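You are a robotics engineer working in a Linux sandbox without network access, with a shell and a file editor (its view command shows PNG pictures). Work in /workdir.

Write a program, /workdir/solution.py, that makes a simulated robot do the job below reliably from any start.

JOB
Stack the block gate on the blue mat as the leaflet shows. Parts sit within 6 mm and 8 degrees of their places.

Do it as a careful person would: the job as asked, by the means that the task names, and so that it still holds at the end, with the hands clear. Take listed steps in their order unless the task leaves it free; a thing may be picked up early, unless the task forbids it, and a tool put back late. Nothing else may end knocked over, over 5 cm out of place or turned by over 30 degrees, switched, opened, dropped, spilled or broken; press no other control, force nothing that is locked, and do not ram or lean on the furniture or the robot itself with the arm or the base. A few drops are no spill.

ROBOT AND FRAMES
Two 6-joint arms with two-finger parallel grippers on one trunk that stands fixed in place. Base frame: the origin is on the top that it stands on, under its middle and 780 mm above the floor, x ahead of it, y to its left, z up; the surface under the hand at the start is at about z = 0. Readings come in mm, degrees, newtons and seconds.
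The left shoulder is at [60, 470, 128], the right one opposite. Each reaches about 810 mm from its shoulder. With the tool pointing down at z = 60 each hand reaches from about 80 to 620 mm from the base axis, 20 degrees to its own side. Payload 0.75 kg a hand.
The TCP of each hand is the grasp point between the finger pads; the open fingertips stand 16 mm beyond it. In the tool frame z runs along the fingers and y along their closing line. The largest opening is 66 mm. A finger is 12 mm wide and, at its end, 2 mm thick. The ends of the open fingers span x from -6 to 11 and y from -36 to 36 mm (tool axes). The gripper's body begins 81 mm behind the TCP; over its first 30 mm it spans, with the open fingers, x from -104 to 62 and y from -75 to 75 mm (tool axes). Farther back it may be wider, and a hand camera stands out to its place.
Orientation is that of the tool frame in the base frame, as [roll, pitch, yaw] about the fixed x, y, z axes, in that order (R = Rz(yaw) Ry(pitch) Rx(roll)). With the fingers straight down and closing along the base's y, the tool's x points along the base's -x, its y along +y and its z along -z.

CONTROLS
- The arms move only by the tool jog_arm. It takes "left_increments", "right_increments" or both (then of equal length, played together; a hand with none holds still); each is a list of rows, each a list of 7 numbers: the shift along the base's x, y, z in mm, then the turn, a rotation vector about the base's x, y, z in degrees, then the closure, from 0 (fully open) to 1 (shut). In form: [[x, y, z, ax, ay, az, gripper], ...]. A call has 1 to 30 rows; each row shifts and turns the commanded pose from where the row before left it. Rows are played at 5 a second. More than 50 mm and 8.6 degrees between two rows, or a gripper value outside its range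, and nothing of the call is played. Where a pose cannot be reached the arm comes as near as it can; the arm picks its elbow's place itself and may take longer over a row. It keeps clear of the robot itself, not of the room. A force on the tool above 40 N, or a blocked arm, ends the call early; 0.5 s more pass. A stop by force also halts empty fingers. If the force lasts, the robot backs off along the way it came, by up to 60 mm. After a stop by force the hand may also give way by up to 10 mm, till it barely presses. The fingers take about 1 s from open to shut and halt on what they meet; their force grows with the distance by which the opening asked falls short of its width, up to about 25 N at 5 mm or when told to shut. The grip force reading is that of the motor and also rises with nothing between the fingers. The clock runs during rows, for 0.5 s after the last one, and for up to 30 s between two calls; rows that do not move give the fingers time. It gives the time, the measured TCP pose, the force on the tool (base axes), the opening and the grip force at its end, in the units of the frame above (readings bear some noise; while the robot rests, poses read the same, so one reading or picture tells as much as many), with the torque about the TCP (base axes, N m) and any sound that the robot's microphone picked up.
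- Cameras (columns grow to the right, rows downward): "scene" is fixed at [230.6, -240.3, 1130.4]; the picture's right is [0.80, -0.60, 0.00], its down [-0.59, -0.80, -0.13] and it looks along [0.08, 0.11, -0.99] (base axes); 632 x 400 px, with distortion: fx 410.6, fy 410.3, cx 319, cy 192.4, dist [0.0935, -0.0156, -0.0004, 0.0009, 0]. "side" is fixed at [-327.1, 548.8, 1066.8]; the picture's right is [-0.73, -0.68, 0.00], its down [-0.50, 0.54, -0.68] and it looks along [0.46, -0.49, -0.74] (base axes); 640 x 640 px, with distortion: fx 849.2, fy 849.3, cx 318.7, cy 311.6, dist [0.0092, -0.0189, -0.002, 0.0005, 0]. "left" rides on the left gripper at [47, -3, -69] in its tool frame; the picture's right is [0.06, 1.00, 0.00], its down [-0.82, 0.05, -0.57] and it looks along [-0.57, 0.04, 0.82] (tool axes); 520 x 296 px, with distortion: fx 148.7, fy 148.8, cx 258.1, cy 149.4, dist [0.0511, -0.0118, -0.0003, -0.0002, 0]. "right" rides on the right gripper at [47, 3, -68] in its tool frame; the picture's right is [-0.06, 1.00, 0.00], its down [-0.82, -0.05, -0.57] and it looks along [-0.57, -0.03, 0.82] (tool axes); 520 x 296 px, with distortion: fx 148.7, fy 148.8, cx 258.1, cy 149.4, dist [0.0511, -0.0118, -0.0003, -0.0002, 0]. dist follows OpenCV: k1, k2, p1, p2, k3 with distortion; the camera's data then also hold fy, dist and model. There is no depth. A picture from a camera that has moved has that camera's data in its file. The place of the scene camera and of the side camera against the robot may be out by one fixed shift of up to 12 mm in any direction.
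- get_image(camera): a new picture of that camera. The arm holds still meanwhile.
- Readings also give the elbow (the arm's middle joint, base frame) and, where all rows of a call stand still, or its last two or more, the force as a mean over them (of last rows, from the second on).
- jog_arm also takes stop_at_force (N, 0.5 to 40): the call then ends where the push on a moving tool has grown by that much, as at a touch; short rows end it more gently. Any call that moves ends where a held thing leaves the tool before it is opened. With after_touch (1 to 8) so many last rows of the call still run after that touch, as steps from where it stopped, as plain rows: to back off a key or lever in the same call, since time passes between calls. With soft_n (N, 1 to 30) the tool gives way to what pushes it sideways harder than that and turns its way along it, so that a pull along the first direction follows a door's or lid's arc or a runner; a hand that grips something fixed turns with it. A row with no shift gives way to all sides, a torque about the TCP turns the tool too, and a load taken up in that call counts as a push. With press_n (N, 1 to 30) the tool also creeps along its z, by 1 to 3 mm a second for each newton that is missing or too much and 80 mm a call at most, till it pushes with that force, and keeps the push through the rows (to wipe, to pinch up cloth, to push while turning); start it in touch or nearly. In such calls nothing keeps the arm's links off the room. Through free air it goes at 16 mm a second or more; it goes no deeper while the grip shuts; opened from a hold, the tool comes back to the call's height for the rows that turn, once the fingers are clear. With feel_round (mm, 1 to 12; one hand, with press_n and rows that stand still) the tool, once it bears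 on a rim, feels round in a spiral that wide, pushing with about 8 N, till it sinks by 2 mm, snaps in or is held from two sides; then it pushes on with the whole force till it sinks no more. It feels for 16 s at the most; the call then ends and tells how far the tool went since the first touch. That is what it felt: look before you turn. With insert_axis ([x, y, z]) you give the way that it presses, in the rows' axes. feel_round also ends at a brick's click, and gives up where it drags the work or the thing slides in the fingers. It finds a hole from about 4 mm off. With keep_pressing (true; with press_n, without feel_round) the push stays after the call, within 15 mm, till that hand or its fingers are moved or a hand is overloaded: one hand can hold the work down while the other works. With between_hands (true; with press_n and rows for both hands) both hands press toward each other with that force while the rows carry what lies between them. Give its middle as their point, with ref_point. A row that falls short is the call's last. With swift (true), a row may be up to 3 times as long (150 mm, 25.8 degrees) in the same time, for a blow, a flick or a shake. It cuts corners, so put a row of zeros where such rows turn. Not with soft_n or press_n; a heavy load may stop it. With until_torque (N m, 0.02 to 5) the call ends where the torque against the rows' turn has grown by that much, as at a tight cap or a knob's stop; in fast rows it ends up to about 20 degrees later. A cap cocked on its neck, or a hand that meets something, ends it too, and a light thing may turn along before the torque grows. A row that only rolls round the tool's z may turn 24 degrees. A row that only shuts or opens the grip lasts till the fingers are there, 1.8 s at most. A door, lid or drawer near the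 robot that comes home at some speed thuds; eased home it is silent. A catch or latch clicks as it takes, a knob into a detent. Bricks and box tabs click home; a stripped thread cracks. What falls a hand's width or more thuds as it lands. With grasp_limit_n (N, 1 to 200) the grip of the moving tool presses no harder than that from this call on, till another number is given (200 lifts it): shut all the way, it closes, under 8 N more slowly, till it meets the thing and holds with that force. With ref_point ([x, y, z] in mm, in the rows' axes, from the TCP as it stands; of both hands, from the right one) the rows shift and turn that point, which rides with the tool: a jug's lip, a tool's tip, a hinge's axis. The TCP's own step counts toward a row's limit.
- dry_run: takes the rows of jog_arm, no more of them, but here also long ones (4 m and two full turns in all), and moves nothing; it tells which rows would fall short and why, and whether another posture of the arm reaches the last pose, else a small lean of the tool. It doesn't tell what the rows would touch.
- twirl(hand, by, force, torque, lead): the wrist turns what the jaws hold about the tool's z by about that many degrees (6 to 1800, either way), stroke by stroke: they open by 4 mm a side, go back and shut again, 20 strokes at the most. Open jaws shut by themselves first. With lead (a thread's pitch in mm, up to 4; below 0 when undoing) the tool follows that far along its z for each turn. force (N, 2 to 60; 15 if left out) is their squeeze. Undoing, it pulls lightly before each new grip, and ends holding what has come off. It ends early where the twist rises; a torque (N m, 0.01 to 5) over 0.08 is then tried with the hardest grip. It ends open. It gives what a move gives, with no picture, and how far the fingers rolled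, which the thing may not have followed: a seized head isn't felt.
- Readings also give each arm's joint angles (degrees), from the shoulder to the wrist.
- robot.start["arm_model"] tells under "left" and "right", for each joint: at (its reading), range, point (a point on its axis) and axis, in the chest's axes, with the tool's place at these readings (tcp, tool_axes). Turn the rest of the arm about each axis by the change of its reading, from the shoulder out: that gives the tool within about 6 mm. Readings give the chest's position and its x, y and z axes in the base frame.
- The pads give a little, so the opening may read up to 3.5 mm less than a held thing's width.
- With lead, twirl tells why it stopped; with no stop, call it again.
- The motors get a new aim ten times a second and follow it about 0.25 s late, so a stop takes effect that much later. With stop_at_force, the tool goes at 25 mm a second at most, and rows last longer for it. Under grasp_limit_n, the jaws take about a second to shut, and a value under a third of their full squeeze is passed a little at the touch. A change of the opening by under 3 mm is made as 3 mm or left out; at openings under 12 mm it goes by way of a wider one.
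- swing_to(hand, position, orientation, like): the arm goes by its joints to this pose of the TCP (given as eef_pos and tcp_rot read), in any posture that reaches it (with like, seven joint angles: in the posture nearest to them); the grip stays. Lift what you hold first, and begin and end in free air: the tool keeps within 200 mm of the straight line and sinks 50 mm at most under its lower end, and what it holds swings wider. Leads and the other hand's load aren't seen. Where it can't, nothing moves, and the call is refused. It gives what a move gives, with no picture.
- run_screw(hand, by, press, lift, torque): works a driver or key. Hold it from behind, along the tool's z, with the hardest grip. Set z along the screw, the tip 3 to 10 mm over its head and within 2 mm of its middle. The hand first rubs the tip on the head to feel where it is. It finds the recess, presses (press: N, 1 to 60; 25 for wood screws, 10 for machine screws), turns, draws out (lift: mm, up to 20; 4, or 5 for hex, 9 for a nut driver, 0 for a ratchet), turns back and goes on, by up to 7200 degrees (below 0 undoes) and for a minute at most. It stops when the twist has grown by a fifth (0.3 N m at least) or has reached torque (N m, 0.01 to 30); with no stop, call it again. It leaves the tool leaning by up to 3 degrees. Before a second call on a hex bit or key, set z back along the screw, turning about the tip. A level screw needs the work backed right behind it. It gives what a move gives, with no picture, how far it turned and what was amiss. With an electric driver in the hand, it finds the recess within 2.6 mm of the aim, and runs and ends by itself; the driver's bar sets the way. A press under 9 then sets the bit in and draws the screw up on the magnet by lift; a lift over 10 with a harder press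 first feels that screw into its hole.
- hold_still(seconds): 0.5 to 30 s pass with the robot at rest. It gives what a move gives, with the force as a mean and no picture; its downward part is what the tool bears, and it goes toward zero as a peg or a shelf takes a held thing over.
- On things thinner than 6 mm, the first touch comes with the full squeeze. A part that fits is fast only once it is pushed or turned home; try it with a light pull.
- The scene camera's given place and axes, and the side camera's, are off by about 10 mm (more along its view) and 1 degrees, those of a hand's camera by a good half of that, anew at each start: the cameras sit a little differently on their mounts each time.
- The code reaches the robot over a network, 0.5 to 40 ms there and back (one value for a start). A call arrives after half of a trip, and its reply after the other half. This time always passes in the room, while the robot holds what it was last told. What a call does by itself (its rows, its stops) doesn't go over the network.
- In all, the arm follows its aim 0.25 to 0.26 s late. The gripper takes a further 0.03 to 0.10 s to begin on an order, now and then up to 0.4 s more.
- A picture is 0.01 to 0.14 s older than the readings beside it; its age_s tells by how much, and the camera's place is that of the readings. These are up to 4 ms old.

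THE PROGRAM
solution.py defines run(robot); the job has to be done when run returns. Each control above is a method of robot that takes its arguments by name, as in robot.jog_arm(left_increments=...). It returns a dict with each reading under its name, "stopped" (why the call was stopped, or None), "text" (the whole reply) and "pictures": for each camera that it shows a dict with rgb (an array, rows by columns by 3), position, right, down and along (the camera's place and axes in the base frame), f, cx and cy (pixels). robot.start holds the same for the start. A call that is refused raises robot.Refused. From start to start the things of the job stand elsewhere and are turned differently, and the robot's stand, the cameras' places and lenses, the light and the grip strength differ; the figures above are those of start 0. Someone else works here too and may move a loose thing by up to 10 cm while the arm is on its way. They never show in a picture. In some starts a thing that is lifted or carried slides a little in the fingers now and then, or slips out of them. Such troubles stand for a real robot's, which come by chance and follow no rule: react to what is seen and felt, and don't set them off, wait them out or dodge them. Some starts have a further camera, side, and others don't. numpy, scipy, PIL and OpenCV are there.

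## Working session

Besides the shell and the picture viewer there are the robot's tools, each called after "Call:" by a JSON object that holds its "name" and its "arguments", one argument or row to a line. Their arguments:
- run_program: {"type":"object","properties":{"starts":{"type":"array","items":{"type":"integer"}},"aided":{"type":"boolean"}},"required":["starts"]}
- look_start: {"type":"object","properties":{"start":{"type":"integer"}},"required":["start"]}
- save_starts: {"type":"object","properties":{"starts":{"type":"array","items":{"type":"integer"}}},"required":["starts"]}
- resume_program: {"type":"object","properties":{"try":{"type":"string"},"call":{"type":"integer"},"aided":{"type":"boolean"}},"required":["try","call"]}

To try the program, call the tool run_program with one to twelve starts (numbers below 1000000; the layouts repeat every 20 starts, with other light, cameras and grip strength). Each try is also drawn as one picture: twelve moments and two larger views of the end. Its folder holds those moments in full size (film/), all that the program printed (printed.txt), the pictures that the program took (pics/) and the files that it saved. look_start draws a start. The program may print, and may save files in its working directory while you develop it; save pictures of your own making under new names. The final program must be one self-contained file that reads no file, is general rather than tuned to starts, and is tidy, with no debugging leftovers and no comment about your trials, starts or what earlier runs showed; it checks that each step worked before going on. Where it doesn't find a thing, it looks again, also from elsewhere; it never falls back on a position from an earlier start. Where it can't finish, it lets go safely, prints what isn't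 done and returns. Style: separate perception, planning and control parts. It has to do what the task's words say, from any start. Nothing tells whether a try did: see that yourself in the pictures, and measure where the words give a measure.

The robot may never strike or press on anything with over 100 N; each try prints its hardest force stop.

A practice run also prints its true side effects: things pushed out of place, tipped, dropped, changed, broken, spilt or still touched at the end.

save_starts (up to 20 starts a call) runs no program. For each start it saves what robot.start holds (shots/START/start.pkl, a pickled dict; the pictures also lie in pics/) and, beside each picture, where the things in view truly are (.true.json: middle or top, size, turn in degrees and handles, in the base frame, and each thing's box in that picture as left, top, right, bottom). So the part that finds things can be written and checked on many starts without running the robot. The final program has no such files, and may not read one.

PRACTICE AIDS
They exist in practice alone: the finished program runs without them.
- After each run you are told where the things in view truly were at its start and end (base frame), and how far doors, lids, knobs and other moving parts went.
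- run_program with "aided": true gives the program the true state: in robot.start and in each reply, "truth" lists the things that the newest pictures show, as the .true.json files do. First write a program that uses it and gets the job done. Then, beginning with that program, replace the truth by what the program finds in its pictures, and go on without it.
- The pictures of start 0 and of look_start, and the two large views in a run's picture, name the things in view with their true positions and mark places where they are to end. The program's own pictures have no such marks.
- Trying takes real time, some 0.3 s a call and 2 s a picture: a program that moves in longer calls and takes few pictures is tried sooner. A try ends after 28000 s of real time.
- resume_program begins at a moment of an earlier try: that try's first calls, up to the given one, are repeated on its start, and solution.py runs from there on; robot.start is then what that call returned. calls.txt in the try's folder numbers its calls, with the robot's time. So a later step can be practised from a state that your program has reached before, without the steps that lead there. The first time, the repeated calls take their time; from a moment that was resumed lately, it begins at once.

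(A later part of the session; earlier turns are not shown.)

```bash
cd /workdir; sed -n 1,420p src/1_perception.py
```

```text
# ================================================================ perception

GAMMA = 2.2                         # edges are located in linear light
CHAMFER = 0.7                       # of the blocks' edges

# Red and orange share a tint; their hue tells them apart afterwards.
SHAPES = {"green": (CUBE,), "purple": (CUBE,), "blue": (UPRIGHT, LYING),
          "warm": (LYING, CUBE, UPRIGHT)}


def ramp(value, width):
    return np.clip(value / width + 0.5, 0, 1)


def tint_maps(rgb):
    """For every pixel, how much it looks like each kind of block, and like the mat."""
    smooth = cv2.GaussianBlur(rgb, (0, 0), 0.5)
    bright = smooth.max(-1)
    red, green, blue = np.moveaxis(smooth / (bright[..., None] + 10), -1, 0)
    mat = (ramp(green - red - 0.1, 0.05) * ramp(blue - green - 0.08, 0.05)
           * ramp(bright - 55, 10) * ramp(0.5 - blue + green, 0.05))
    # Navy faces mirror the mat, yet stay bluer than it; mirroring red, they turn dusky.
    mat_blue = np.median((blue - green)[mat > 0.5]) if (mat > 0.5).sum() > 2000 else 0.36
    dusky = ramp(blue - red - 0.15, 0.1) * ramp(65 - bright, 20)
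    navy = (ramp(blue - green - np.clip(1.5 * (green - red), 0, mat_blue - 0.02) - 0.14, 0.1)
            * np.maximum(ramp(0.24 - red + green, 0.1), 0.6 * dusky) * ramp(bright - 18, 10))
    glare = ramp(0.1 - np.abs(red - green), 0.05) * ramp(blue - green, 0.06) * ramp(bright - 55, 16)
    return {
        "green": ramp(green - blue - 0.04, 0.2) * ramp(green - red - 0.25, 0.2),
        "purple": (ramp(red - green - 0.22, 0.2) * ramp(blue - green - 0.14, 0.12)
                   * ramp(0.44 - red + blue, 0.12)),
        "warm": ramp(red - blue - 0.38, 0.12) * ramp(red - green - 0.33, 0.12),
        "blue": np.maximum(navy, 0.8 * glare) * ramp(180 - bright, 40),
        "mat": mat,
    }


def sample(image, pixels):
    """The image's values at pixel positions of any shape; zero outside of it."""
    rows = pixels.reshape(len(pixels), -1, 2).astype(np.float32)
    if not rows.size:
        return np.zeros(pixels.shape[:-1] + image.shape[2:], np.float32)
    values = cv2.remap(image, rows, None, cv2.INTER_LINEAR)
    return values.reshape(pixels.shape[:-1] + image.shape[2:])


def outward_normals(pixels, ahead, middles):
    tangents = (ahead - pixels) / np.maximum(length(ahead - pixels), 1e-9)[..., None]
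    normals = tangents[..., ::-1] * (1, -1)
    return normals * np.where(((pixels - middles) * normals).sum(-1) < 0, -1, 1)[..., None]


class Lens:
    def __init__(self, picture):
        self.focal = np.array([picture["f"], picture.get("fy", picture["f"])], float)
        self.centre = np.array([picture["cx"], picture["cy"]], float)
        self.distortion = np.array(picture.get("dist", np.zeros(5)), float)

    def project(self, camera, points):
        """Pixels of the points; those behind the camera land far outside the picture."""
        local = (points - camera[:3, 3]) @ camera[:3, :3]
        depth = np.maximum(local[..., 2], 0.1)
        x, y = local[..., 0] / depth, local[..., 1] / depth
        r2 = np.minimum(x * x + y * y, 4.5)
        k1, k2, p1, p2, k3 = self.distortion
        radial = 1 + r2 * (k1 + r2 * (k2 + r2 * k3))
        return self.centre + self.focal * np.stack(
            [x * radial + 2 * p1 * x * y + p2 * (r2 + 2 * x * x),
             y * radial + 2 * p2 * x * y + p1 * (r2 + 2 * y * y)], -1)

    def point_at_height(self, camera, pixel, height):
        """Where the pixel's ray comes down to that height; None for a shallow ray."""
        flat = ((np.array(pixel, float) - self.centre) / self.focal).reshape(1, 1, 2)
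        ray = camera[:3, :3] @ np.append(cv2.undistortPoints(flat, np.eye(3), self.distortion), 1)
        if ray[2] > -0.55 * length(ray) or camera[2, 3] < height + 40:
            return None
        return camera[:3, 3] + ray * (height - camera[2, 3]) / ray[2]

    def cube_size(self, camera, points):
        """How many pixels a cube's edge spans at these points."""
        return 30 * self.focal[0] / np.maximum((points - camera[:3, 3]) @ camera[:3, 2], 1)


def finger_edges(opening, near_backs, far_backs):
    """Points in the tool frame along each finger's rim, at these distances from its tip."""
    near = [(8.5 + 0.18 * back, opening / 2 + 0.5 * back, 16 - back) for back in near_backs]
    far = [(-1.8 - 0.36 * back, opening / 2 + 0.1 * back, 16 - back) for back in far_backs]
    rim = np.array(near[::-1] + far)
    return np.array([rim, rim * (1, -1, 1)])


def find_mount(pictures, given, opening):
    """The camera's pose in the tool frame, from where the dark fingers appear."""
    lens = Lens(pictures[0])
    bright = np.max([picture["rgb"] for picture in pictures], axis=(0, 3)).astype(np.float32)
    corners = finger_edges(opening, (0, 26), (0, 45))
    shares = np.linspace(0.1, 0.9, 9)[:, None, None, None]
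    steps = np.diff(corners, axis=1)
    points = corners[:, :3] + shares * steps
    pixels = lens.project(given, points)
    normals = outward_normals(pixels, lens.project(given, points + 0.01 * steps),
                              pixels.mean(axis=(0, 2), keepdims=True)).reshape(-1, 2)
    points = points.reshape(-1, 3)

    shifts = lattice(*[np.arange(-24, 25, 2.0)] * 3)
    pixels = lens.project(given, points - shifts[:, None])
    clipped = np.clip(bright, 30, 100)
    contrast = sample(clipped, pixels + 3 * normals) - sample(clipped, pixels - 3 * normals)
    twist = np.append(shifts[contrast.sum(1).argmax()], np.zeros(3))
    spread = np.repeat([8, 0.5 * DEG], 3)
    for reach in (6, 4, 2):
        pixels = lens.project(nudged(given, twist), points)
        offsets = np.arange(-reach - 1, reach + 1.1, 0.25)
        profile = sample(bright, pixels[:, None] + offsets[:, None] * normals[:, None])
        rise = (profile[:, 8:] - profile[:, :-8]) * (profile[:, :-8] < 100)
        edges = pixels + offsets[4:-4][rise.argmax(1), None] * normals

        def misfit(trial):
            across = ((lens.project(nudged(given, trial), points) - edges) * normals).sum(1)
            return np.append(across * (rise.max(1) > 15), trial / spread)

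        twist = least_squares(misfit, twist, x_scale=spread, loss="soft_l1").x
    return nudged(given, twist)


class View:
    """One hand picture, with the state of the arm when it was taken."""

    def __init__(self, picture, arm, joints, opening):
        self.arm, self.joints, self.lens = arm, joints, Lens(picture)
        self.rgb = picture["rgb"].astype(np.float32)
        self.light = self.rgb ** GAMMA
        self.tints = tint_maps(self.rgb)
        fingers = np.zeros(self.rgb.shape[:2], np.uint8)
        for rim in finger_edges(opening, range(0, 50, 7), range(0, 80, 7)):
            rim = self.lens.project(arm.mount, rim)
            aside = np.sign(rim[0, 0] - self.lens.centre[0]) * np.array([1000, 0])
            shape = np.vstack([rim, rim[-1] + (0, 300), rim[-1] + aside + (0, 300), rim[0] + aside])
            cv2.fillPoly(fingers, [shape.round().astype(np.int32)], 1)
        self.whole = np.zeros(fingers.shape, np.float32)
        self.whole[3:-12, 3:-3] = 1
        self.unmasked = self.whole * (1 - cv2.dilate(fingers, np.ones((7, 7), np.uint8)))


@dataclass(eq=False)
class Block:
    tint: str
    half: tuple
    pose: np.ndarray            # in the base frame, or in the tool frame while it is held
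    holder: object = None
    hue: float = 0.0
    hue_weight: float = 0.0
    in_sight: bool = False      # confirmed by the newest picture

    @property
    def colour(self):
        if self.tint != "warm":
            return self.tint
        return "red" if self.half == LYING and self.hue < 0.115 else "other"

    @property
    def middle(self):
        return self.pose[:3, 3]

    @property
    def top(self):
        return round(self.pose[2, 3] + self.half[2])

    @property
    def foot(self):
        return round(self.pose[2, 3] - self.half[2])

    def covers(self, point, margin):
        local = (point - self.middle) @ self.pose[:3, :3]
        return (np.abs(local[:2]) < np.add(self.half[:2], margin)).all()

    def carries(self, other):
        return other.foot == self.top and self.covers(other.middle, max(other.half[:2]) - 4)


def floor_under(point, blocks):
    return max([0] + [block.top for block in blocks if block.covers(point, 8)])


def unit_box_edges():
    """Sample points on a box's edges, the edges' directions, and their two faces."""
    points, directions, faces = [], [], []
    for axis, first, second in itertools.product(range(3), (-1, 1), (-1, 1)):
        along, one, two = np.roll(np.eye(3), -axis, 0)
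        for share in np.linspace(-0.8, 0.8, 10):
            points.append(share * along + first * one + second * two)
            directions.append(along)
            faces.append([first * one, second * two])
    return np.array(points), np.array(directions), np.array(faces)


class Outline:
    """Sample points on those edges of some boxes that face a camera."""

    POINTS, DIRECTIONS, FACES = unit_box_edges()

    def __init__(self, lens, camera, poses, halves):
        poses, halves = np.array(poses), np.array(halves, float)
        axes, middles = poses[:, :3, :3].transpose(0, 2, 1), poses[:, None, :3, 3]
        local = self.POINTS * halves[:, None]
        to_eye = (camera[:3, 3] - middles) @ poses[:, :3, :3] - local
        facing = np.einsum("bsk,sfk->bsf", to_eye, self.FACES) / length(to_eye)[..., None]
        rim = (facing > 0).sum(-1) == 1
        cut = np.where(rim[..., None], np.abs(facing) > np.abs(facing[..., ::-1]), 0.5)
        points = (local - CHAMFER * np.einsum("bsf,sfk->bsk", cut, self.FACES)) @ axes + middles
        pixels = lens.project(camera, points)
        ahead = lens.project(camera, points + 0.01 * (self.DIRECTIONS * halves[:, None]) @ axes)
        size = lens.cube_size(camera, middles)
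        crease = (facing * size[..., None] > 3).all(-1)
        keep = (rim | crease) & (200 * length(ahead - pixels) > 4) & (size < 200)
        centres = lens.project(camera, middles)
        self.eye, self.poses, self.halves = camera[:3, 3], poses, halves
        self.owner = np.nonzero(keep)[0]
        self.points, self.pixels, self.rim = points[keep], pixels[keep], rim[keep]
        self.normals = outward_normals(pixels, ahead, centres)[keep]
        self.centres = centres[self.owner, 0]
        self.inset = np.clip(0.07 * size[self.owner], 1.6, 3.5) * self.normals

    def crossings(self, points):
        """For each point and box: does its sight line cross the box, and before the point?"""
        axes = self.poses[:, :3, :3]
        origin = (self.eye - self.poses[:, None, :3, 3]) @ axes
        rays = (points - self.eye) @ axes + 1e-9
        grown = self.halves[:, None] + 1.0
        one, two = (-grown - origin) / rays, (grown - origin) / rays
        entry, leave = np.minimum(one, two).max(-1).T, np.maximum(one, two).min(-1).T
        crosses = (entry < leave) & (leave > 0)
        crosses[np.arange(len(self.owner)), self.owner] = False
        return crosses, crosses & (entry < 1)

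    def agreement(self, tint, chosen, shifts=np.zeros((1, 2))):
        """For each shift, how well the chosen points have the tint inside and not outside."""
        pixels = self.pixels[chosen] + shifts[:, None]
        core = sample(tint, pixels + 0.4 * (self.centres - self.pixels)[chosen])
        # The bright mat bleeds into dark faces, so the tint ends a little inside the rim.
        inside = sample(tint, pixels - self.inset[chosen] - 0.8 * self.normals[chosen])
        outside = sample(tint, pixels + self.inset[chosen] - 0.3 * self.normals[chosen])
        return inside * (1 - outside) * (0.5 + 0.5 * core)


@dataclass
class Verdict:
    """How well a picture bears out a block; all from 0 to 1."""
    share: float = 0            # of the rim, in view
    fill: float = 0             # of the inside, in the block's tint
    match: float = 0            # of the rim, where that tint ends
    snug: float = 0             # of the rim, right on an edge of the picture

    @property
    def merit(self):
        return (self.fill + self.match + self.snug) / 3


def is_plain(eye, point):
    """Is a block at this point near and steep enough below the camera to be judged?"""
    distance = length(point - eye)
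    return distance < 335 and eye[2] - point[2] > 0.55 * distance


class Sighting(Outline):
    """How the blocks of the map ought to look in a view, given a correction of the map."""

    def __init__(self, scene, view, correction):
        arm, self.view, self.blocks = view.arm, view, list(scene.blocks)
        self.columns = scene.columns(arm)
        tool, self.sensitivity = arm.chain.sensitivity(view.joints)
        self.hand = nudged(tool, self.sensitivity @ (arm.chain.errors + correction[self.columns]))
        self.camera = self.hand @ arm.mount
        self.size, self.first = len(correction), len(correction) - 6 * len(self.blocks)
        poses = [nudged(block.pose, twist) for block, twist
                 in zip(self.blocks, correction[self.first:].reshape(-1, 6))]
        poses = [self.hand @ pose if block.holder else pose
                 for block, pose in zip(self.blocks, poses)]
        super().__init__(view.lens, self.camera, poses, [block.half for block in self.blocks])
        tints = np.array([block.tint for block in self.blocks])
        self.tint = tints[self.owner]
        self.held = np.array([bool(block.holder) for block in self.blocks])[self.owner]
        self.visible, crosses = self._sight_lines(self.points)
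        self.stark = self.rim & ~(crosses & (self.tint[:, None] == tints)).any(1)
        self.cores = 0.65 * self.points + 0.35 * self.poses[self.owner, :3, 3]
        self.exposed = self.rim & self._sight_lines(self.cores)[0]

    def _sight_lines(self, points):
        """Which of these points the picture can show, and which boxes lie on their lines."""
        pixels = self.view.lens.project(self.camera, points)
        crosses, hides = self.crossings(points)
        in_picture = np.where(self.held, sample(self.view.whole, pixels),
                              sample(self.view.unmasked, pixels)) > 0.99
        return in_picture & ~hides.any(1) & (length(points - self.eye) < 420), crosses

    def jacobian(self, chosen, directions):
        """How far the chosen points move along these picture directions, by state."""
        points, owner, held = self.points[chosen], self.owner[chosen], self.held[chosen]
        moved = self.view.lens.project(self.camera, points[:, None] + 0.01 * np.eye(3))
        slope = ((moved - self.pixels[chosen, None]) * directions[..., None, :]).sum(-1) / 0.01
        by_hand = np.hstack([slope, np.cross(points - self.hand[:3, 3], slope)])
        by_block = np.hstack([slope, np.cross(points - self.poses[owner, :3, 3], slope)])
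        by_block[held] = by_block[held] @ np.kron(np.eye(2), self.hand[:3, :3])
        rows = np.zeros((len(points), self.size))
        rows[:, self.columns] = -(by_hand * ~held[:, None]) @ self.sensitivity
        np.put_along_axis(rows, self.first + 6 * owner[:, None] + np.arange(6), by_block, 1)
        return rows

    def tint_at(self, chosen, pixels):
        values = np.zeros(pixels.shape[:-1], np.float32)
        for name in SHAPES:
            own = self.tint[chosen] == name
            if own.any():
                values[own] = sample(self.view.tints[name], pixels[own])
        return values

    def find_edges(self, chosen, reach, any_outside=False):
        """Offsets from the chosen points to the picture's edges, and which were found."""
        offsets = np.arange(-np.ceil(reach.max()) - 2.5, np.ceil(reach.max()) + 2.6, 0.5)
        normals = self.normals[chosen, None]
        line = self.pixels[chosen, None] + offsets[:, None] * normals
        tangents = normals[..., ::-1] * (1, -1)
        colours = sum(sample(self.view.light, line + side * tangents) for side in (-0.7, 0, 0.7)) / 3
        colours /= GAMMA * (colours.mean(1, keepdims=True) + 20 ** GAMMA) ** (1 - 1 / GAMMA)
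        tint = self.tint_at(chosen, line)
        change = length(colours[:, 5:-3] - colours[:, 3:-5])
        inside, outside = tint[:, 1:-9], tint[:, 9:-1]
        before, at, after = change[:, :-2], change[:, 1:-1], change[:, 2:]
        fitting = np.where(self.stark[chosen, None], 1.1 - outside, outside)
        score = at * inside * np.maximum(fitting, 0.35 * any_outside)
        score *= (at >= before) & (at > after) & (np.abs(offsets[5:-5]) <= reach[:, None])
        best = np.arange(len(score)), score.argmax(1)
        bend = np.minimum(before[best] - 2 * at[best] + after[best], -1e-6)
        fine = np.clip(0.25 * (before[best] - after[best]) / bend, -0.25, 0.25)
        return offsets[5:-5][best[1]] + fine, score[best] > 4

    def verdict(self, block):
        own = self.owner == self.blocks.index(block)
        inner = own & self.exposed
        outer = inner & self.visible & self.stark
        if outer.sum() < 6:
            return Verdict()
        tint = self.view.tints[block.tint]
        return Verdict(share=outer.sum() / (own & self.rim).sum(),
                       fill=sample(tint, self.view.lens.project(self.camera, self.cores[inner])).mean(),
                       match=self.agreement(tint, outer).mean(),
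                       snug=self.find_edges(outer, np.ones(outer.sum()), any_outside=True)[1].mean())

    def border(self, block):
        """The share of its rim with a dark line along it, as the mat's flat marks have."""
        own = (self.owner == self.blocks.index(block)) & self.rim & self.visible
        line = self.pixels[own, None] + np.arange(-4.5, 3.1, 0.5)[:, None] * self.normals[own, None]
        bright = sample(self.view.light, line).sum(-1)
        return (bright.min(1) < 0.7 * np.minimum(bright[:, 0], bright[:, -1])).mean()

    def is_plain(self, block):
        return is_plain(self.eye, self.poses[self.blocks.index(block), :3, 3])


class Scene:
    """The map of the blocks and the arms' errors, kept as one Kalman filter."""

    FOUND = np.array([12, 12, 0, 0, 0, 12 * DEG])
    UNSETTLED = np.array([3, 3, 0, 0, 0, 4 * DEG])
    GRIPPED = np.array([2, 1, 2, 1 * DEG, 3 * DEG, 1 * DEG])
    SLIDING = np.array([2.5, 0.1, 2.5, 0.3 * DEG, 3 * DEG, 0.3 * DEG])

    def __init__(self, arms):
        self.arms, self.blocks = arms, []
        self.covariance = np.diag(np.tile(Chain.SPREAD, len(arms)) ** 2)
        self.last_hand = {}
        self.open_mat = []          # per wide view: where it saw bare mat
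        self.last_loss = None       # where a block was last missed

    def columns(self, thing):
        size = len(Chain.SPREAD)
        if thing in self.arms:
            return size * self.arms.index(thing) + np.arange(size)
        return size * len(self.arms) + 6 * self.blocks.index(thing) + np.arange(6)

    def add(self, block, spread):
        self.blocks.append(block)
        self.covariance = block_diag(self.covariance, np.diag(spread ** 2))

    def remove(self, block):
        columns = self.columns(block)
        self.covariance = np.delete(np.delete(self.covariance, columns, 0), columns, 1)
        self.blocks.remove(block)

    def loosen(self, columns, spread):
        self.covariance[columns, columns] += spread ** 2

    def resting(self, *but):
        return [block for block in self.blocks if not block.holder and block not in but]

    def held_by(self, arm):
        return next((block for block in self.blocks if block.holder is arm), None)

    def is_loaded(self, block):
        return any(block.carries(other) for other in self.resting(block))

    def note_grasp(self, arm, block, pose_in_hand, half):
        self.remove(block)
        block.pose, block.half, block.holder = pose_in_hand, half, arm
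        self.add(block, self.GRIPPED)

    def note_release(self, block, pose):
        self.remove(block)
        block.pose, block.holder = pose, None
        self.add(block, self.UNSETTLED)

    def note_loss(self, block):
        self.last_loss = (block.holder.pose() if block.holder else block.pose)[:3, 3]
        self.remove(block)

    def take_in(self, view):
        """Correct the map by a picture: refine what it shows, drop what is gone, add what is new."""
        self._let_drift(view)
        if self.blocks:
            self._update(view)
```

```bash
cd /workdir; sed -n 420,650p src/1_perception.py
```

```text
            self._update(view)
        self._discover(view)
        if self.blocks:
            self._confirm(Sighting(self, view, np.zeros(len(self.covariance))))
        if not self.held_by(view.arm):
            mat = (view.tints["mat"] * view.unmasked > 0.5).astype(np.uint8)
            self.open_mat.append((view.arm, view.joints, view.lens, cv2.erode(mat, None)))

    def unproven(self, points):
        """Which of these points no picture has shown to be empty air over the mat."""
        unproven = np.ones(len(points), bool)
        for arm, joints, lens, mat in self.open_mat[::-1]:
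            if not unproven.any():
                break
            camera = arm.chain.actual(joints) @ arm.mount
            if length(camera[:2, 3] - points[0, :2]) < 300:
                unproven[unproven] = sample(mat, lens.project(camera, points[unproven])) == 0
        return unproven

    def _let_drift(self, view):
        arm = view.arm
        hand = arm.chain.nominal(view.joints)[0]
        way = twist_between(self.last_hand.get(arm, hand), hand)
        self.last_hand[arm] = hand
        kept = np.exp(-(length(way[:3]) + 100 * length(way[3:]) + 2) / 200)
        columns = self.columns(arm)[-6:]
        arm.chain.errors[-6:] *= kept
        self.covariance[columns] *= kept
        self.covariance[:, columns] *= kept
        self.loosen(columns, Chain.DRIFT * np.sqrt(1 - kept ** 2))
        if self.held_by(arm):
            self.loosen(self.columns(self.held_by(arm)), self.SLIDING)

    def _posterior(self, information, evidence):
        gain = np.eye(len(information)) + self.covariance @ information
        return np.linalg.solve(gain, self.covariance @ evidence)

    def _first_guess(self, view, blocks):
        """A rough correction, from the picture shift that fits the outlines best."""
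        size = len(self.covariance)
        sighting = Sighting(self, view, np.zeros(size))
        usable = sighting.visible & sighting.stark & np.isin(
            sighting.owner, [self.blocks.index(block) for block in blocks])
        information, evidence = np.zeros((size, size)), np.zeros(size)
        for group in (usable & sighting.held, usable & ~sighting.held):
            if group.sum() < 12:
                continue
            rows = np.array([sighting.jacobian(group, axis) for axis in np.eye(2)]).mean(1)
            spread = np.sqrt(((rows @ self.covariance) * rows).sum(1)) + 0.5
            shifts = lattice(*[np.arange(-reach, reach + 1.0) for reach
                               in np.minimum(np.ceil(3.5 * spread), 35)])
            score = -0.5 * length(shifts / spread) ** 2
            for name in SHAPES:
                own = group & (sighting.tint == name)
                if own.any():
                    score += 3 * sighting.agreement(view.tints[name], own, shifts).sum(1)
            information += rows.T @ rows / 1.5 ** 2
            evidence += rows.T @ shifts[score.argmax()] / 1.5 ** 2
        return self._posterior(information, evidence)

    def _fit(self, view, blocks):
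        """The correction that lays these blocks' outlines on the picture's edges."""
        correction = self._first_guess(view, blocks)
        information = np.zeros_like(self.covariance)
        owners = [self.blocks.index(block) for block in blocks]
        for widest in (8, 6, 4, 3, 2, 1.5):
            sighting = Sighting(self, view, correction)
            chosen = sighting.visible & np.isin(sighting.owner, owners)
            if widest > 2:
                chosen &= sighting.stark
            if not chosen.any():
                continue
            rows = sighting.jacobian(chosen, sighting.normals[chosen])
            spread = np.sqrt(np.abs(((rows @ self.covariance) * rows).sum(1)))
            reach = np.minimum(3 * spread + 1.5, widest)
            offsets, found = sighting.find_edges(chosen, reach)
            wanted = offsets + rows @ correction
            for _ in range(3):
                weights = found / (1 + ((wanted - rows @ correction) / (0.35 * reach)) ** 2)
                information = rows.T @ (rows * weights[:, None])
                correction = self._posterior(information, rows.T @ (weights * wanted))
        return correction, information

    def _commit(self, correction, information):
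        for arm in self.arms:
            arm.chain.errors += correction[self.columns(arm)]
        for block in self.blocks:
            block.pose = nudged(block.pose, correction[self.columns(block)])
        covariance = self._posterior(information, np.eye(len(information)))
        self.covariance = (covariance + covariance.T) / 2

    def _update(self, view):
        """Fit the blocks that look as expected together, then each of the others alone."""
        sighting = Sighting(self, view, self._fit(view, self.blocks)[0])
        verdicts = {block: sighting.verdict(block) for block in self.resting()}
        doubted = [block for block, verdict in verdicts.items() if verdict.share > 0.15 and (
            verdict.merit < 0.6 or verdict.merit < 0.82 and not self.is_loaded(block))]
        trusted = [block for block in self.blocks if block not in doubted]
        if trusted:
            self._commit(*self._fit(view, trusted))
        for block in sorted(doubted, key=lambda block: -block.top):
            if verdicts[block].share > 0.35 and sighting.is_plain(block) and not self.is_loaded(block):
                self._review(view, block)

    def _review(self, view, block):
        """Follow a doubted block if it was shifted, and drop it if it is gone or another shape."""
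        sighting = Sighting(self, view, np.zeros(len(self.covariance)))
        verdict, kept = sighting.verdict(block), self.covariance
        for spread, gain in ((0 * self.FOUND, -0.05), (self.FOUND, 0.1)):
            self.covariance = kept.copy()
            self.loosen(self.columns(block), spread)
            correction, information = self._fit(view, [block])
            refit = Sighting(self, view, correction).verdict(block)
            if refit.share > 0.35 and refit.merit > max(0.82, verdict.merit + gain):
                self._commit(correction, information)
                return
        self.covariance = kept
        if verdict.share > 0.35 and verdict.merit < 0.45:
            self.note_loss(block)
        elif verdict.share > 0.35:
            self._try_rival(sighting, block, max(0.77, verdict.merit + 0.1))

    def _try_rival(self, sighting, block, least_merit):
        """Replace the block if another shape or place explains its pixels that well."""
        view, kept = sighting.view, (list(self.blocks), self.covariance)
        self.remove(block)
        seed = view.lens.project(sighting.camera, block.middle)
        if not self._admit(view, sighting.camera, block.tint, seed, least_merit):
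            self.blocks, self.covariance = kept

    def _confirm(self, sighting):
        for block in self.blocks:
            verdict = sighting.verdict(block)
            block.in_sight = verdict.share > 0.25 and verdict.merit > 0.55 and verdict.snug > 0.5
            if block.tint == "warm" and verdict.share > 0.6 and verdict.merit > 0.75 and not block.holder:
                top = transform(block.pose, lattice((-0.5, 0, 0.5), (-0.5, 0, 0.5), (1,)) * block.half)
                pixels = sighting.view.lens.project(sighting.camera, top)
                red, green, blue = np.median(sample(sighting.view.rgb, pixels), 0)
                block.hue_weight += 1
                block.hue += ((green - blue) / max(red - blue, 1) - block.hue) / block.hue_weight

    def _discover(self, view):
        """Add a block for each patch of colour that one explains and the map does not."""
        for name in SHAPES:
            tried = np.zeros(view.whole.shape, np.uint8)
            for _ in range(14):
                camera = view.arm.chain.actual(view.joints) @ view.arm.mount
                seed = find_seed(view.lens, camera, self._unexplained(view, camera, name), tried)
                if seed is None:
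                    break
                self._admit(view, camera, name, seed, 0.77)

    def _unexplained(self, view, camera, name):
        """The tint map without the fingers and the known blocks."""
        known = np.zeros(view.whole.shape, np.uint8)
        for block in self.blocks:
            pose = view.arm.chain.actual(view.joints) @ block.pose if block.holder else block.pose
            corners = transform(pose, lattice((-1, 1), (-1, 1), (-1, 1)) * block.half)
            in_front = view.lens.cube_size(camera, corners).max() < 400
            if block.tint == name and in_front:
                hull = cv2.convexHull(view.lens.project(camera, corners).round().astype(np.int32))
                cv2.fillConvexPoly(known, hull, 1)
        return view.tints[name] * view.unmasked * (1 - cv2.dilate(known, None))

    def _guesses(self, view, camera, name, seed):
        """The few blocks that fit the seed best, on the mat or on other blocks."""
        tint, others, rated = self._unexplained(view, camera, name), self.resting(), []
        for half, floor in itertools.product(SHAPES[name], {0, *(block.top for block in others)}):
            start = view.lens.point_at_height(camera, seed, floor + half[2])
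            if start is None or floor and not any(
                    block.top == floor and block.covers(start, 25) for block in others):
                continue
            score, pose = match_box(view.lens, camera, tint, half, start)
            if score > 0.45 and floor_under(pose[:3, 3], others) == floor:
                rated.append((score, Block(name, half, pose)))
        return [block for _, block in sorted(rated, key=lambda pair: -pair[0])[:3]]

    def _admit(self, view, camera, name, seed, least_merit):
        """Add the block that the picture bears out best at the seed, if any; tell if so."""
        best, winner = least_merit, None
        for block in self._guesses(view, camera, name, seed):
            self.add(block, self.FOUND)
            fit = self._fit(view, [block])
            sighting = Sighting(self, view, fit[0])
            verdict = sighting.verdict(block)
            if verdict.share > 0.4 and verdict.fill > 0.85 and verdict.merit > best:
                whole = verdict.share > (0.6 if len(SHAPES[name]) == 1 else 0.82)
                best = verdict.merit
                winner = (block, fit) if whole and sighting.border(block) < 0.8 else None
            self.remove(block)
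        if winner:
            self.add(winner[0], self.FOUND)
            self._commit(*winner[1])
        return bool(winner)


def find_seed(lens, camera, fresh, tried):
    """The middle of the thickest untried patch that is thick enough for a block."""
    thickness = cv2.distanceTransform((fresh > 0.5).astype(np.uint8), cv2.DIST_L2, 5)
    while True:
        _, radius, _, pixel = cv2.minMaxLoc(thickness * (1 - tried))
        if radius < 4:
            return None
        cv2.circle(tried, pixel, int(1.6 * radius), 1, -1)
        point = lens.point_at_height(camera, pixel, 15)
        if point is not None and is_plain(camera[:3, 3], point):
            if radius > 0.36 * lens.cube_size(camera, point):
                return pixel


def match_box(lens, camera, tint, half, middle):
    """Search the place and yaw near the middle at which a resting box fits the tint best."""
    period = np.pi if half == LYING else np.pi / 2
    yaws = np.arange(0, period, 11.25 * DEG)
    for reach in (0.7, 0.2):
        poses = [level_pose(middle, yaw) for yaw in yaws]
        outline = Outline(lens, camera, poses, [half] * len(poses))
        if not outline.rim.any():
            return 0, poses[0]
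        shifts = lattice(*[np.linspace(-reach, reach, 15) * lens.cube_size(camera, middle)] * 2)
        members = outline.owner[outline.rim, None] == np.arange(len(poses))
        scores = outline.agreement(tint, outline.rim, shifts) @ members / np.maximum(members.sum(0), 1)
        shift, turn = np.unravel_index(scores.argmax(), scores.shape)
        middle = lens.point_at_height(camera, lens.project(camera, middle) + shifts[shift], middle[2])
        if middle is None:
            return 0, poses[0]
        pose = level_pose(middle, yaws[turn])
        yaws = yaws[turn] + np.linspace(-10, 10, 5) * DEG
    return scores.max(), pose
```

```bash
cd /workdir; cat src/2_planning.py
```

```text
# ================================================================== planning

PINCH = np.array([3.0, 0, 8])       # the point of the tool frame that is put on a block
WIDE, NARROW, FULL = 52, 43, 66     # openings
HOVER = 75                          # height of the first look above a grip
CARRY_FLOOR = 80                    # the lowest point of a travelling hand or block
SITE = np.array([300.0, 10, 0])     # where both hands reach a gate well


def hand_pose(point, heading, lean):
    """Fingers down on the point, leaning towards the camera's side."""
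    axes = rotation((0, 0, heading)) @ rotation((0, -lean, 0)) @ np.diag([-1.0, 1, -1])
    return make_pose(point - axes @ PINCH, axes)


def grip_on(pose, half, heading, lean, by_end):
    """The hand on a resting block: near the top of an upright one, else by middle or end."""
    point = pose[:3, 3] + (0, 0, 12 * (half == UPRIGHT))
    if by_end and half == LYING:
        point = point - 12 * np.array([np.cos(heading), np.sin(heading), 0])
    return hand_pose(point, heading, lean)


def box_points(half):
    return lattice(*[np.linspace(-size, size, 1 + size // 5) for size in half])


def hand_points(arm, opening):
    """Points on the fingers, their bases, the gripper's body and the camera."""
    finger = np.array([(x, opening / 2 + y, 16 - back)
                       for back in (0, 5, 10, 16, 23, 30, 38, 46, 54)
                       for x in np.linspace(-1.8 - 0.36 * back, 8.5 + 0.18 * back, 3)
                       for y in (0.1 * back, 2 + 0.5 * back)])
    bases = lattice(np.linspace(-28, 32, 5), np.linspace(-1, 1, 9) * (opening / 2 + 36), (-45, -63))
    body = lattice(np.linspace(-104, 62, 11), np.linspace(-75, 75, 10), (-81,))
    sides = lattice((-104, 62), np.linspace(-75, 75, 10), (-96, -111, -135))
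    camera = arm.mount[:3, 3] + lattice((-12, 12), (-20, 0, 20), (-12, 12))
    return np.vstack([finger, finger * (1, -1, 1), bases, body, sides, camera])


def clearance(points, blocks):
    """The least distance from the points to the blocks, taken as standing on the mat."""
    least = np.inf
    for block in blocks:
        local = (points - block.middle) @ block.pose[:3, :3]
        beyond = np.column_stack([np.abs(local[:, :2]), local[:, 2]]) - block.half
        least = min(least, (length(np.maximum(beyond, 0)) + np.minimum(beyond.max(1), 0)).min())
    return least


def strain(arm, hand):
    """A cost for the posture that a hand pose needs; infinite if there is no good one."""
    joints = arm.chain.posture(hand)
    _, _, elbow, forearm, pitch, roll = joints / DEG
    miss = twist_between(arm.chain.actual(joints), hand)
    near_points = transform(hand, np.vstack([lattice((-104, 62), (-75, 0, 75), (-81,)), (0, 0, -200)]))
    cramped = length(near_points[:, :2] - arm.chain.shoulder[:2]).min() < 105
    if (length(miss[:3]) > 0.5 or length(miss[3:]) > 0.5 * DEG or cramped
            or not 36 < elbow < 160 or pitch < 15 or abs(forearm) > 100 or abs(roll) > 140):
        return np.inf
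    return max(0, 62 - elbow) + 2 * max(0, elbow - 140) + 0.1 * abs(roll)


def risk(scene, arm, hand, opening, but):
    """A cost for what the hand might touch at a pose or on its way down there."""
    points = transform(hand, hand_points(arm, opening))
    room = clearance(points, scene.resting(but))
    if room < 0 or points[:, 2].min() < 1:
        return np.inf
    low = transform(hand, hand_points(arm, opening + 8))
    low = low[(low[:, 2] > 8) & (low[:, 2] < 66)]
    return 0.8 * max(0, 11 - room) ** 2 + 2.0 * scene.unproven(low).sum()


def reach_cost(arm, hand, rise):
    return 0.5 * strain(arm, hand) + 0.5 * strain(arm, raised(hand, rise))


@dataclass(eq=False)
class Slot:
    colour: str
    half: tuple
    place: np.ndarray           # in the gate's frame, whose y runs along the row
    tries: int = 0

    @property
    def outward(self):
        """The way along the row away from a close neighbour; zero where there is none."""
        offset = self.place[1]
        return np.sign(offset) * (abs(offset) in (31, 78))


class Gate:
    """The leaflet's places, counted from the green cube that stands at the site."""

    EASE = 1.0                  # widens the leaflet's narrow gaps
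    GOOD, PASSABLE = (3.0, 3.5 * DEG), (5.2, 7 * DEG)

    def __init__(self, scene):
        self.scene, self.begun = scene, 0
        self.slots = [Slot(colour, half, np.array([0.0, offset, height]))
                      for colour, half, height, offsets in LEAFLET for offset in offsets]
        self.frame = make_pose(SITE)
        self.follow_anchor()

    def follow_anchor(self):
        """Before anything is built, the first cube may stand anywhere near the site."""
        anchor = self.occupant(self.slots[0], (6, 8 * DEG) if self.begun else (65, 20 * DEG))
        if anchor:
            self.frame = level_pose(anchor.middle * (1, 1, 0), wrapped(yaw_of(anchor.pose), np.pi / 2))

    def pose(self, slot):
        return self.frame @ make_pose(slot.place + (0, self.EASE * slot.outward, 0))

    def occupant(self, slot, limits):
        place = transform(self.frame, slot.place)
        period = np.pi if slot.half == LYING else np.pi / 2
        for block in sorted(self.scene.resting(), key=lambda block: length(block.middle - place)):
            turn = wrapped(yaw_of(block.pose) - yaw_of(self.frame), period)
            if ((block.colour, block.half) == (slot.colour, slot.half)
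                    and length(block.middle - place) < limits[0] and abs(turn) < limits[1]):
                return block
        return None

    def seated(self):
        """The slots that are filled, with their blocks; the newest must sit well."""
        filled = {}
        for index, slot in enumerate(self.slots):
            exacting = index >= self.begun and slot.tries < 3
            block = self.occupant(slot, self.GOOD if exacting else self.PASSABLE)
            if block:
                filled[slot] = block
        return filled

    def empty_slots(self):
        seated = self.seated()
        return [slot for slot in self.slots if slot not in seated]

    def begin(self, slot):
        slot.tries += 1
        self.begun = max(self.begun, self.slots.index(slot))

    def spares(self):
        seated = list(self.seated().values())
        return [block for block in self.scene.resting(*seated) if block.colour != "other"]

    def in_the_way(self, slot):
        """The job's blocks that lie in the slot, above it or where the fingers must go."""
        pose, spares = self.pose(slot), self.spares()
        body = transform(pose, box_points(slot.half) * (1, 1, 0.9))
        fingers = transform(pose, lattice(np.linspace(-45, 45, 10), (-12, 0, 12), (slot.half[2] - 20,)))
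        return [block for block in self.scene.resting() if block.colour != "other" and (
            clearance(np.vstack([body, fingers]), [block]) < 1 if block in spares
            else block.foot > pose[2, 3] and clearance(body, [block]) < -3)]

    def lacks_blocks(self):
        have = [block.colour for block in self.scene.blocks]
        need = [slot.colour for slot in self.slots]
        return any(have.count(colour) < need.count(colour) for colour in need)


@dataclass(eq=False)
class Move:
    cost: float
    arm: object
    block: Block
    grip: np.ndarray            # the hand, in the frame of the block as it lies now
    opening: float
    risk: float
    goal: np.ndarray
    half: tuple                 # the block's shape at the goal
    in_hand: np.ndarray         # the goal's frame as the hand will hold it
    slot: Slot = None


def plan_transfer(scene, blocks, goals, half, failed_grips):
    """The cheapest arm, block, grip and goal, or None."""
    moves = []
    for arm, block in itertools.product(scene.arms, blocks):
        uprighting = block.half != half
        leans = [(40, -50), (46, -44)] if uprighting else [(0, 0), (10, 10), (20, 20), (30, 30)]
        for pick_lean, put_lean in leans:
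            grips = grip_options(scene, arm, block, pick_lean * DEG, uprighting, failed_grips)
            pick = min(grips, key=lambda option: option[0])
            if pick[0] == np.inf:
                continue
            put = min(put_options(scene, arm, block, goals, half, put_lean * DEG),
                      key=lambda option: option[0])
            _, grip, opening, danger = pick
            _, goal, hand = put
            cost = (pick[0] + put[0] + 0.4 * pick_lean + 0.05 * length(goal[:3, 3] - block.middle)
                    - 0.2 * np.sign(arm.chain.shoulder[1]) * goal[1, 3])
            moves.append(Move(cost, arm, block, np.linalg.inv(block.pose) @ grip, opening, danger,
                              goal, half, np.linalg.inv(hand) @ goal))
    return min((move for move in moves if move.cost < np.inf), key=lambda move: move.cost, default=None)


def grip_options(scene, arm, block, lean, by_end, failed_grips):
    yield (np.inf,)
    if length(block.middle[:2] - arm.chain.shoulder[:2]) > 720:
        return
    for quarter in (1, 3) if block.half == LYING else range(4):
        heading = yaw_of(block.pose) + quarter * np.pi / 2
        grip = grip_on(block.pose, block.half, heading, lean, by_end)
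        cost = reach_cost(arm, grip, 50)
        cost += 25 * sum(length(twist_between(grip, failed) * np.repeat([1, 100], 3)) < 14
                         for failed in failed_grips)
        if cost < np.inf:
            for opening in (WIDE, NARROW):
                danger = risk(scene, arm, grip, opening, block)
                yield cost + danger + (WIDE - opening), grip, opening, danger


def put_options(scene, arm, block, goals, half, lean):
    for goal, turn in itertools.product(goals, (-np.pi / 2, np.pi / 2)):
        hand = grip_on(goal, half, yaw_of(goal) + turn, lean, False)
        cost = reach_cost(arm, hand, 45)
        if cost < np.inf:
            cost += risk(scene, arm, hand, NARROW, block)
        yield cost, goal, hand


def free_goals(scene, gate, near, half, but):
    """Poses on the clearest stretches of bare mat near a point, away from the gate."""
    disc = np.array([(radius * np.cos(angle), radius * np.sin(angle), 6)
                     for radius in (0, 25, 45) for angle in np.arange(0, 360, 45) * DEG])
    rated = []
    for spot in lattice(np.arange(170, 520, 30.0), np.arange(-440, 360, 30.0), (0,)):
        if abs(spot[1] - gate.frame[1, 3]) > 160 and length(spot - near) < 420:
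            room = clearance(spot + disc, scene.resting(but))
            if room > 0:
                rated.append((length(spot - near) - 4 * min(room, 40)
                              + 30 * scene.unproven(spot + disc).sum(), tuple(spot)))
    return [level_pose(np.add(spot, (0, 0, half[2])), yaw * DEG)
            for _, spot in sorted(rated)[:4] for yaw in (0, 45, 90, 135)]


def plan_aside(scene, gate, block, failed_grips):
    """A move onto bare mat; a fallen pillar is stood up if there is room for that."""
    for half in dict.fromkeys([UPRIGHT if block.colour == "blue" else block.half, block.half]):
        goals = free_goals(scene, gate, block.middle, half, block)
        move = goals and plan_transfer(scene, [block], goals, half, failed_grips)
        if move:
            return move
    return None


def plan_for_slot(scene, gate, slot, failed_grips):
    """The move that fills the slot, or else one that prepares for it; None if there is none."""
    blockers = gate.in_the_way(slot)
    spares = [block for block in gate.spares() if block.colour == slot.colour]
    ready = [block for block in spares if block.half == slot.half and not scene.is_loaded(block)
             and all(blocker is block for blocker in blockers)]
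    move = plan_transfer(scene, ready, [gate.pose(slot)], slot.half, failed_grips)
    if move:
        move.slot = slot
        return move
    crowd = [other for other in gate.spares()
             if any(length(other.middle - block.middle) < 70 for block in spares)]
    fallen = [block for block in spares if block.half != slot.half]
    for block in sorted(blockers or fallen + crowd, key=lambda block: -block.top):
        move = not scene.is_loaded(block) and plan_aside(scene, gate, block, failed_grips)
        if move:
            return move
    return None


def plan_put_down(scene, gate, arm, block):
    """A goal on bare mat for the block in the hand, as it sits there now; or None."""
    options = []
    for goal in free_goals(scene, gate, arm.pose()[:3, 3] * (1, 1, 0), block.half, block):
        for turned in (goal, nudged(goal, (0, 0, 0, 0, 0, np.pi))):
            hand = turned @ np.linalg.inv(block.pose)
            options.append((reach_cost(arm, hand, 45) + risk(scene, arm, hand, NARROW, block), turned))
    cost, goal = min(options, key=lambda option: option[0], default=(np.inf, None))
    return goal if cost < np.inf else None


def moving_points(scene, arm, opening):
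    """Points on the hand and on what it holds, in the tool frame."""
    points, block = hand_points(arm, opening), scene.held_by(arm)
    return np.vstack([points, transform(block.pose, box_points(block.half))]) if block else points


def sweep(points, start, end):
    """The points all along a straight move."""
    way = twist_between(start, end)
    steps = 2 + int((length(way[:3]) + 60 * length(way[3:])) / 15)
    return np.vstack([transform(nudged(start, share * way), points) for share in np.linspace(0, 1, steps)])


def passing_rise(scene, points, start, end):
    """How far a level move must be raised to pass over the blocks."""
    swept = sweep(points, start, end)
    return next(rise for rise in itertools.count(16, 6)
                if clearance(swept + (0, 0, rise), scene.resting()) > 13)


def plan_route(scene, arm, goal, opening):
    """Up, across and down to the goal, as low as is safe."""
    points, start = moving_points(scene, arm, opening), arm.pose()
    for floor in range(CARRY_FLOOR, 240, 20):
        ends = [raised(end, max(0, floor - transform(end, points)[:, 2].min())) for end in (start, goal)]
        if clearance(sweep(points, *ends), scene.resting()) > 12:
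            break
    return ends + [goal]


def plan_viewpoint(scene, arms, spot, distance=175):
    """An arm and a hand pose that look down on a spot of the table, or None."""
    options = []
    for arm, lean in itertools.product(arms, np.array([0, 12, 24, 36]) * DEG):
        hand = hand_pose(np.array([*spot[:2], 15.0]), arm.chain.bearing(spot), lean)
        hand = shifted(hand, -distance * hand[:3, 2])
        while clearance(transform(hand, hand_points(arm, FULL)), scene.resting()) < 25:
            hand = shifted(hand, -10 * hand[:3, 2])
        options.append((strain(arm, hand) + 0.5 * lean / DEG
                        + 0.1 * length(spot[:2] - arm.chain.shoulder[:2]), arm, hand))
    cost, arm, hand = min(options, key=lambda option: option[0])
    return (arm, hand) if cost < np.inf else None
```

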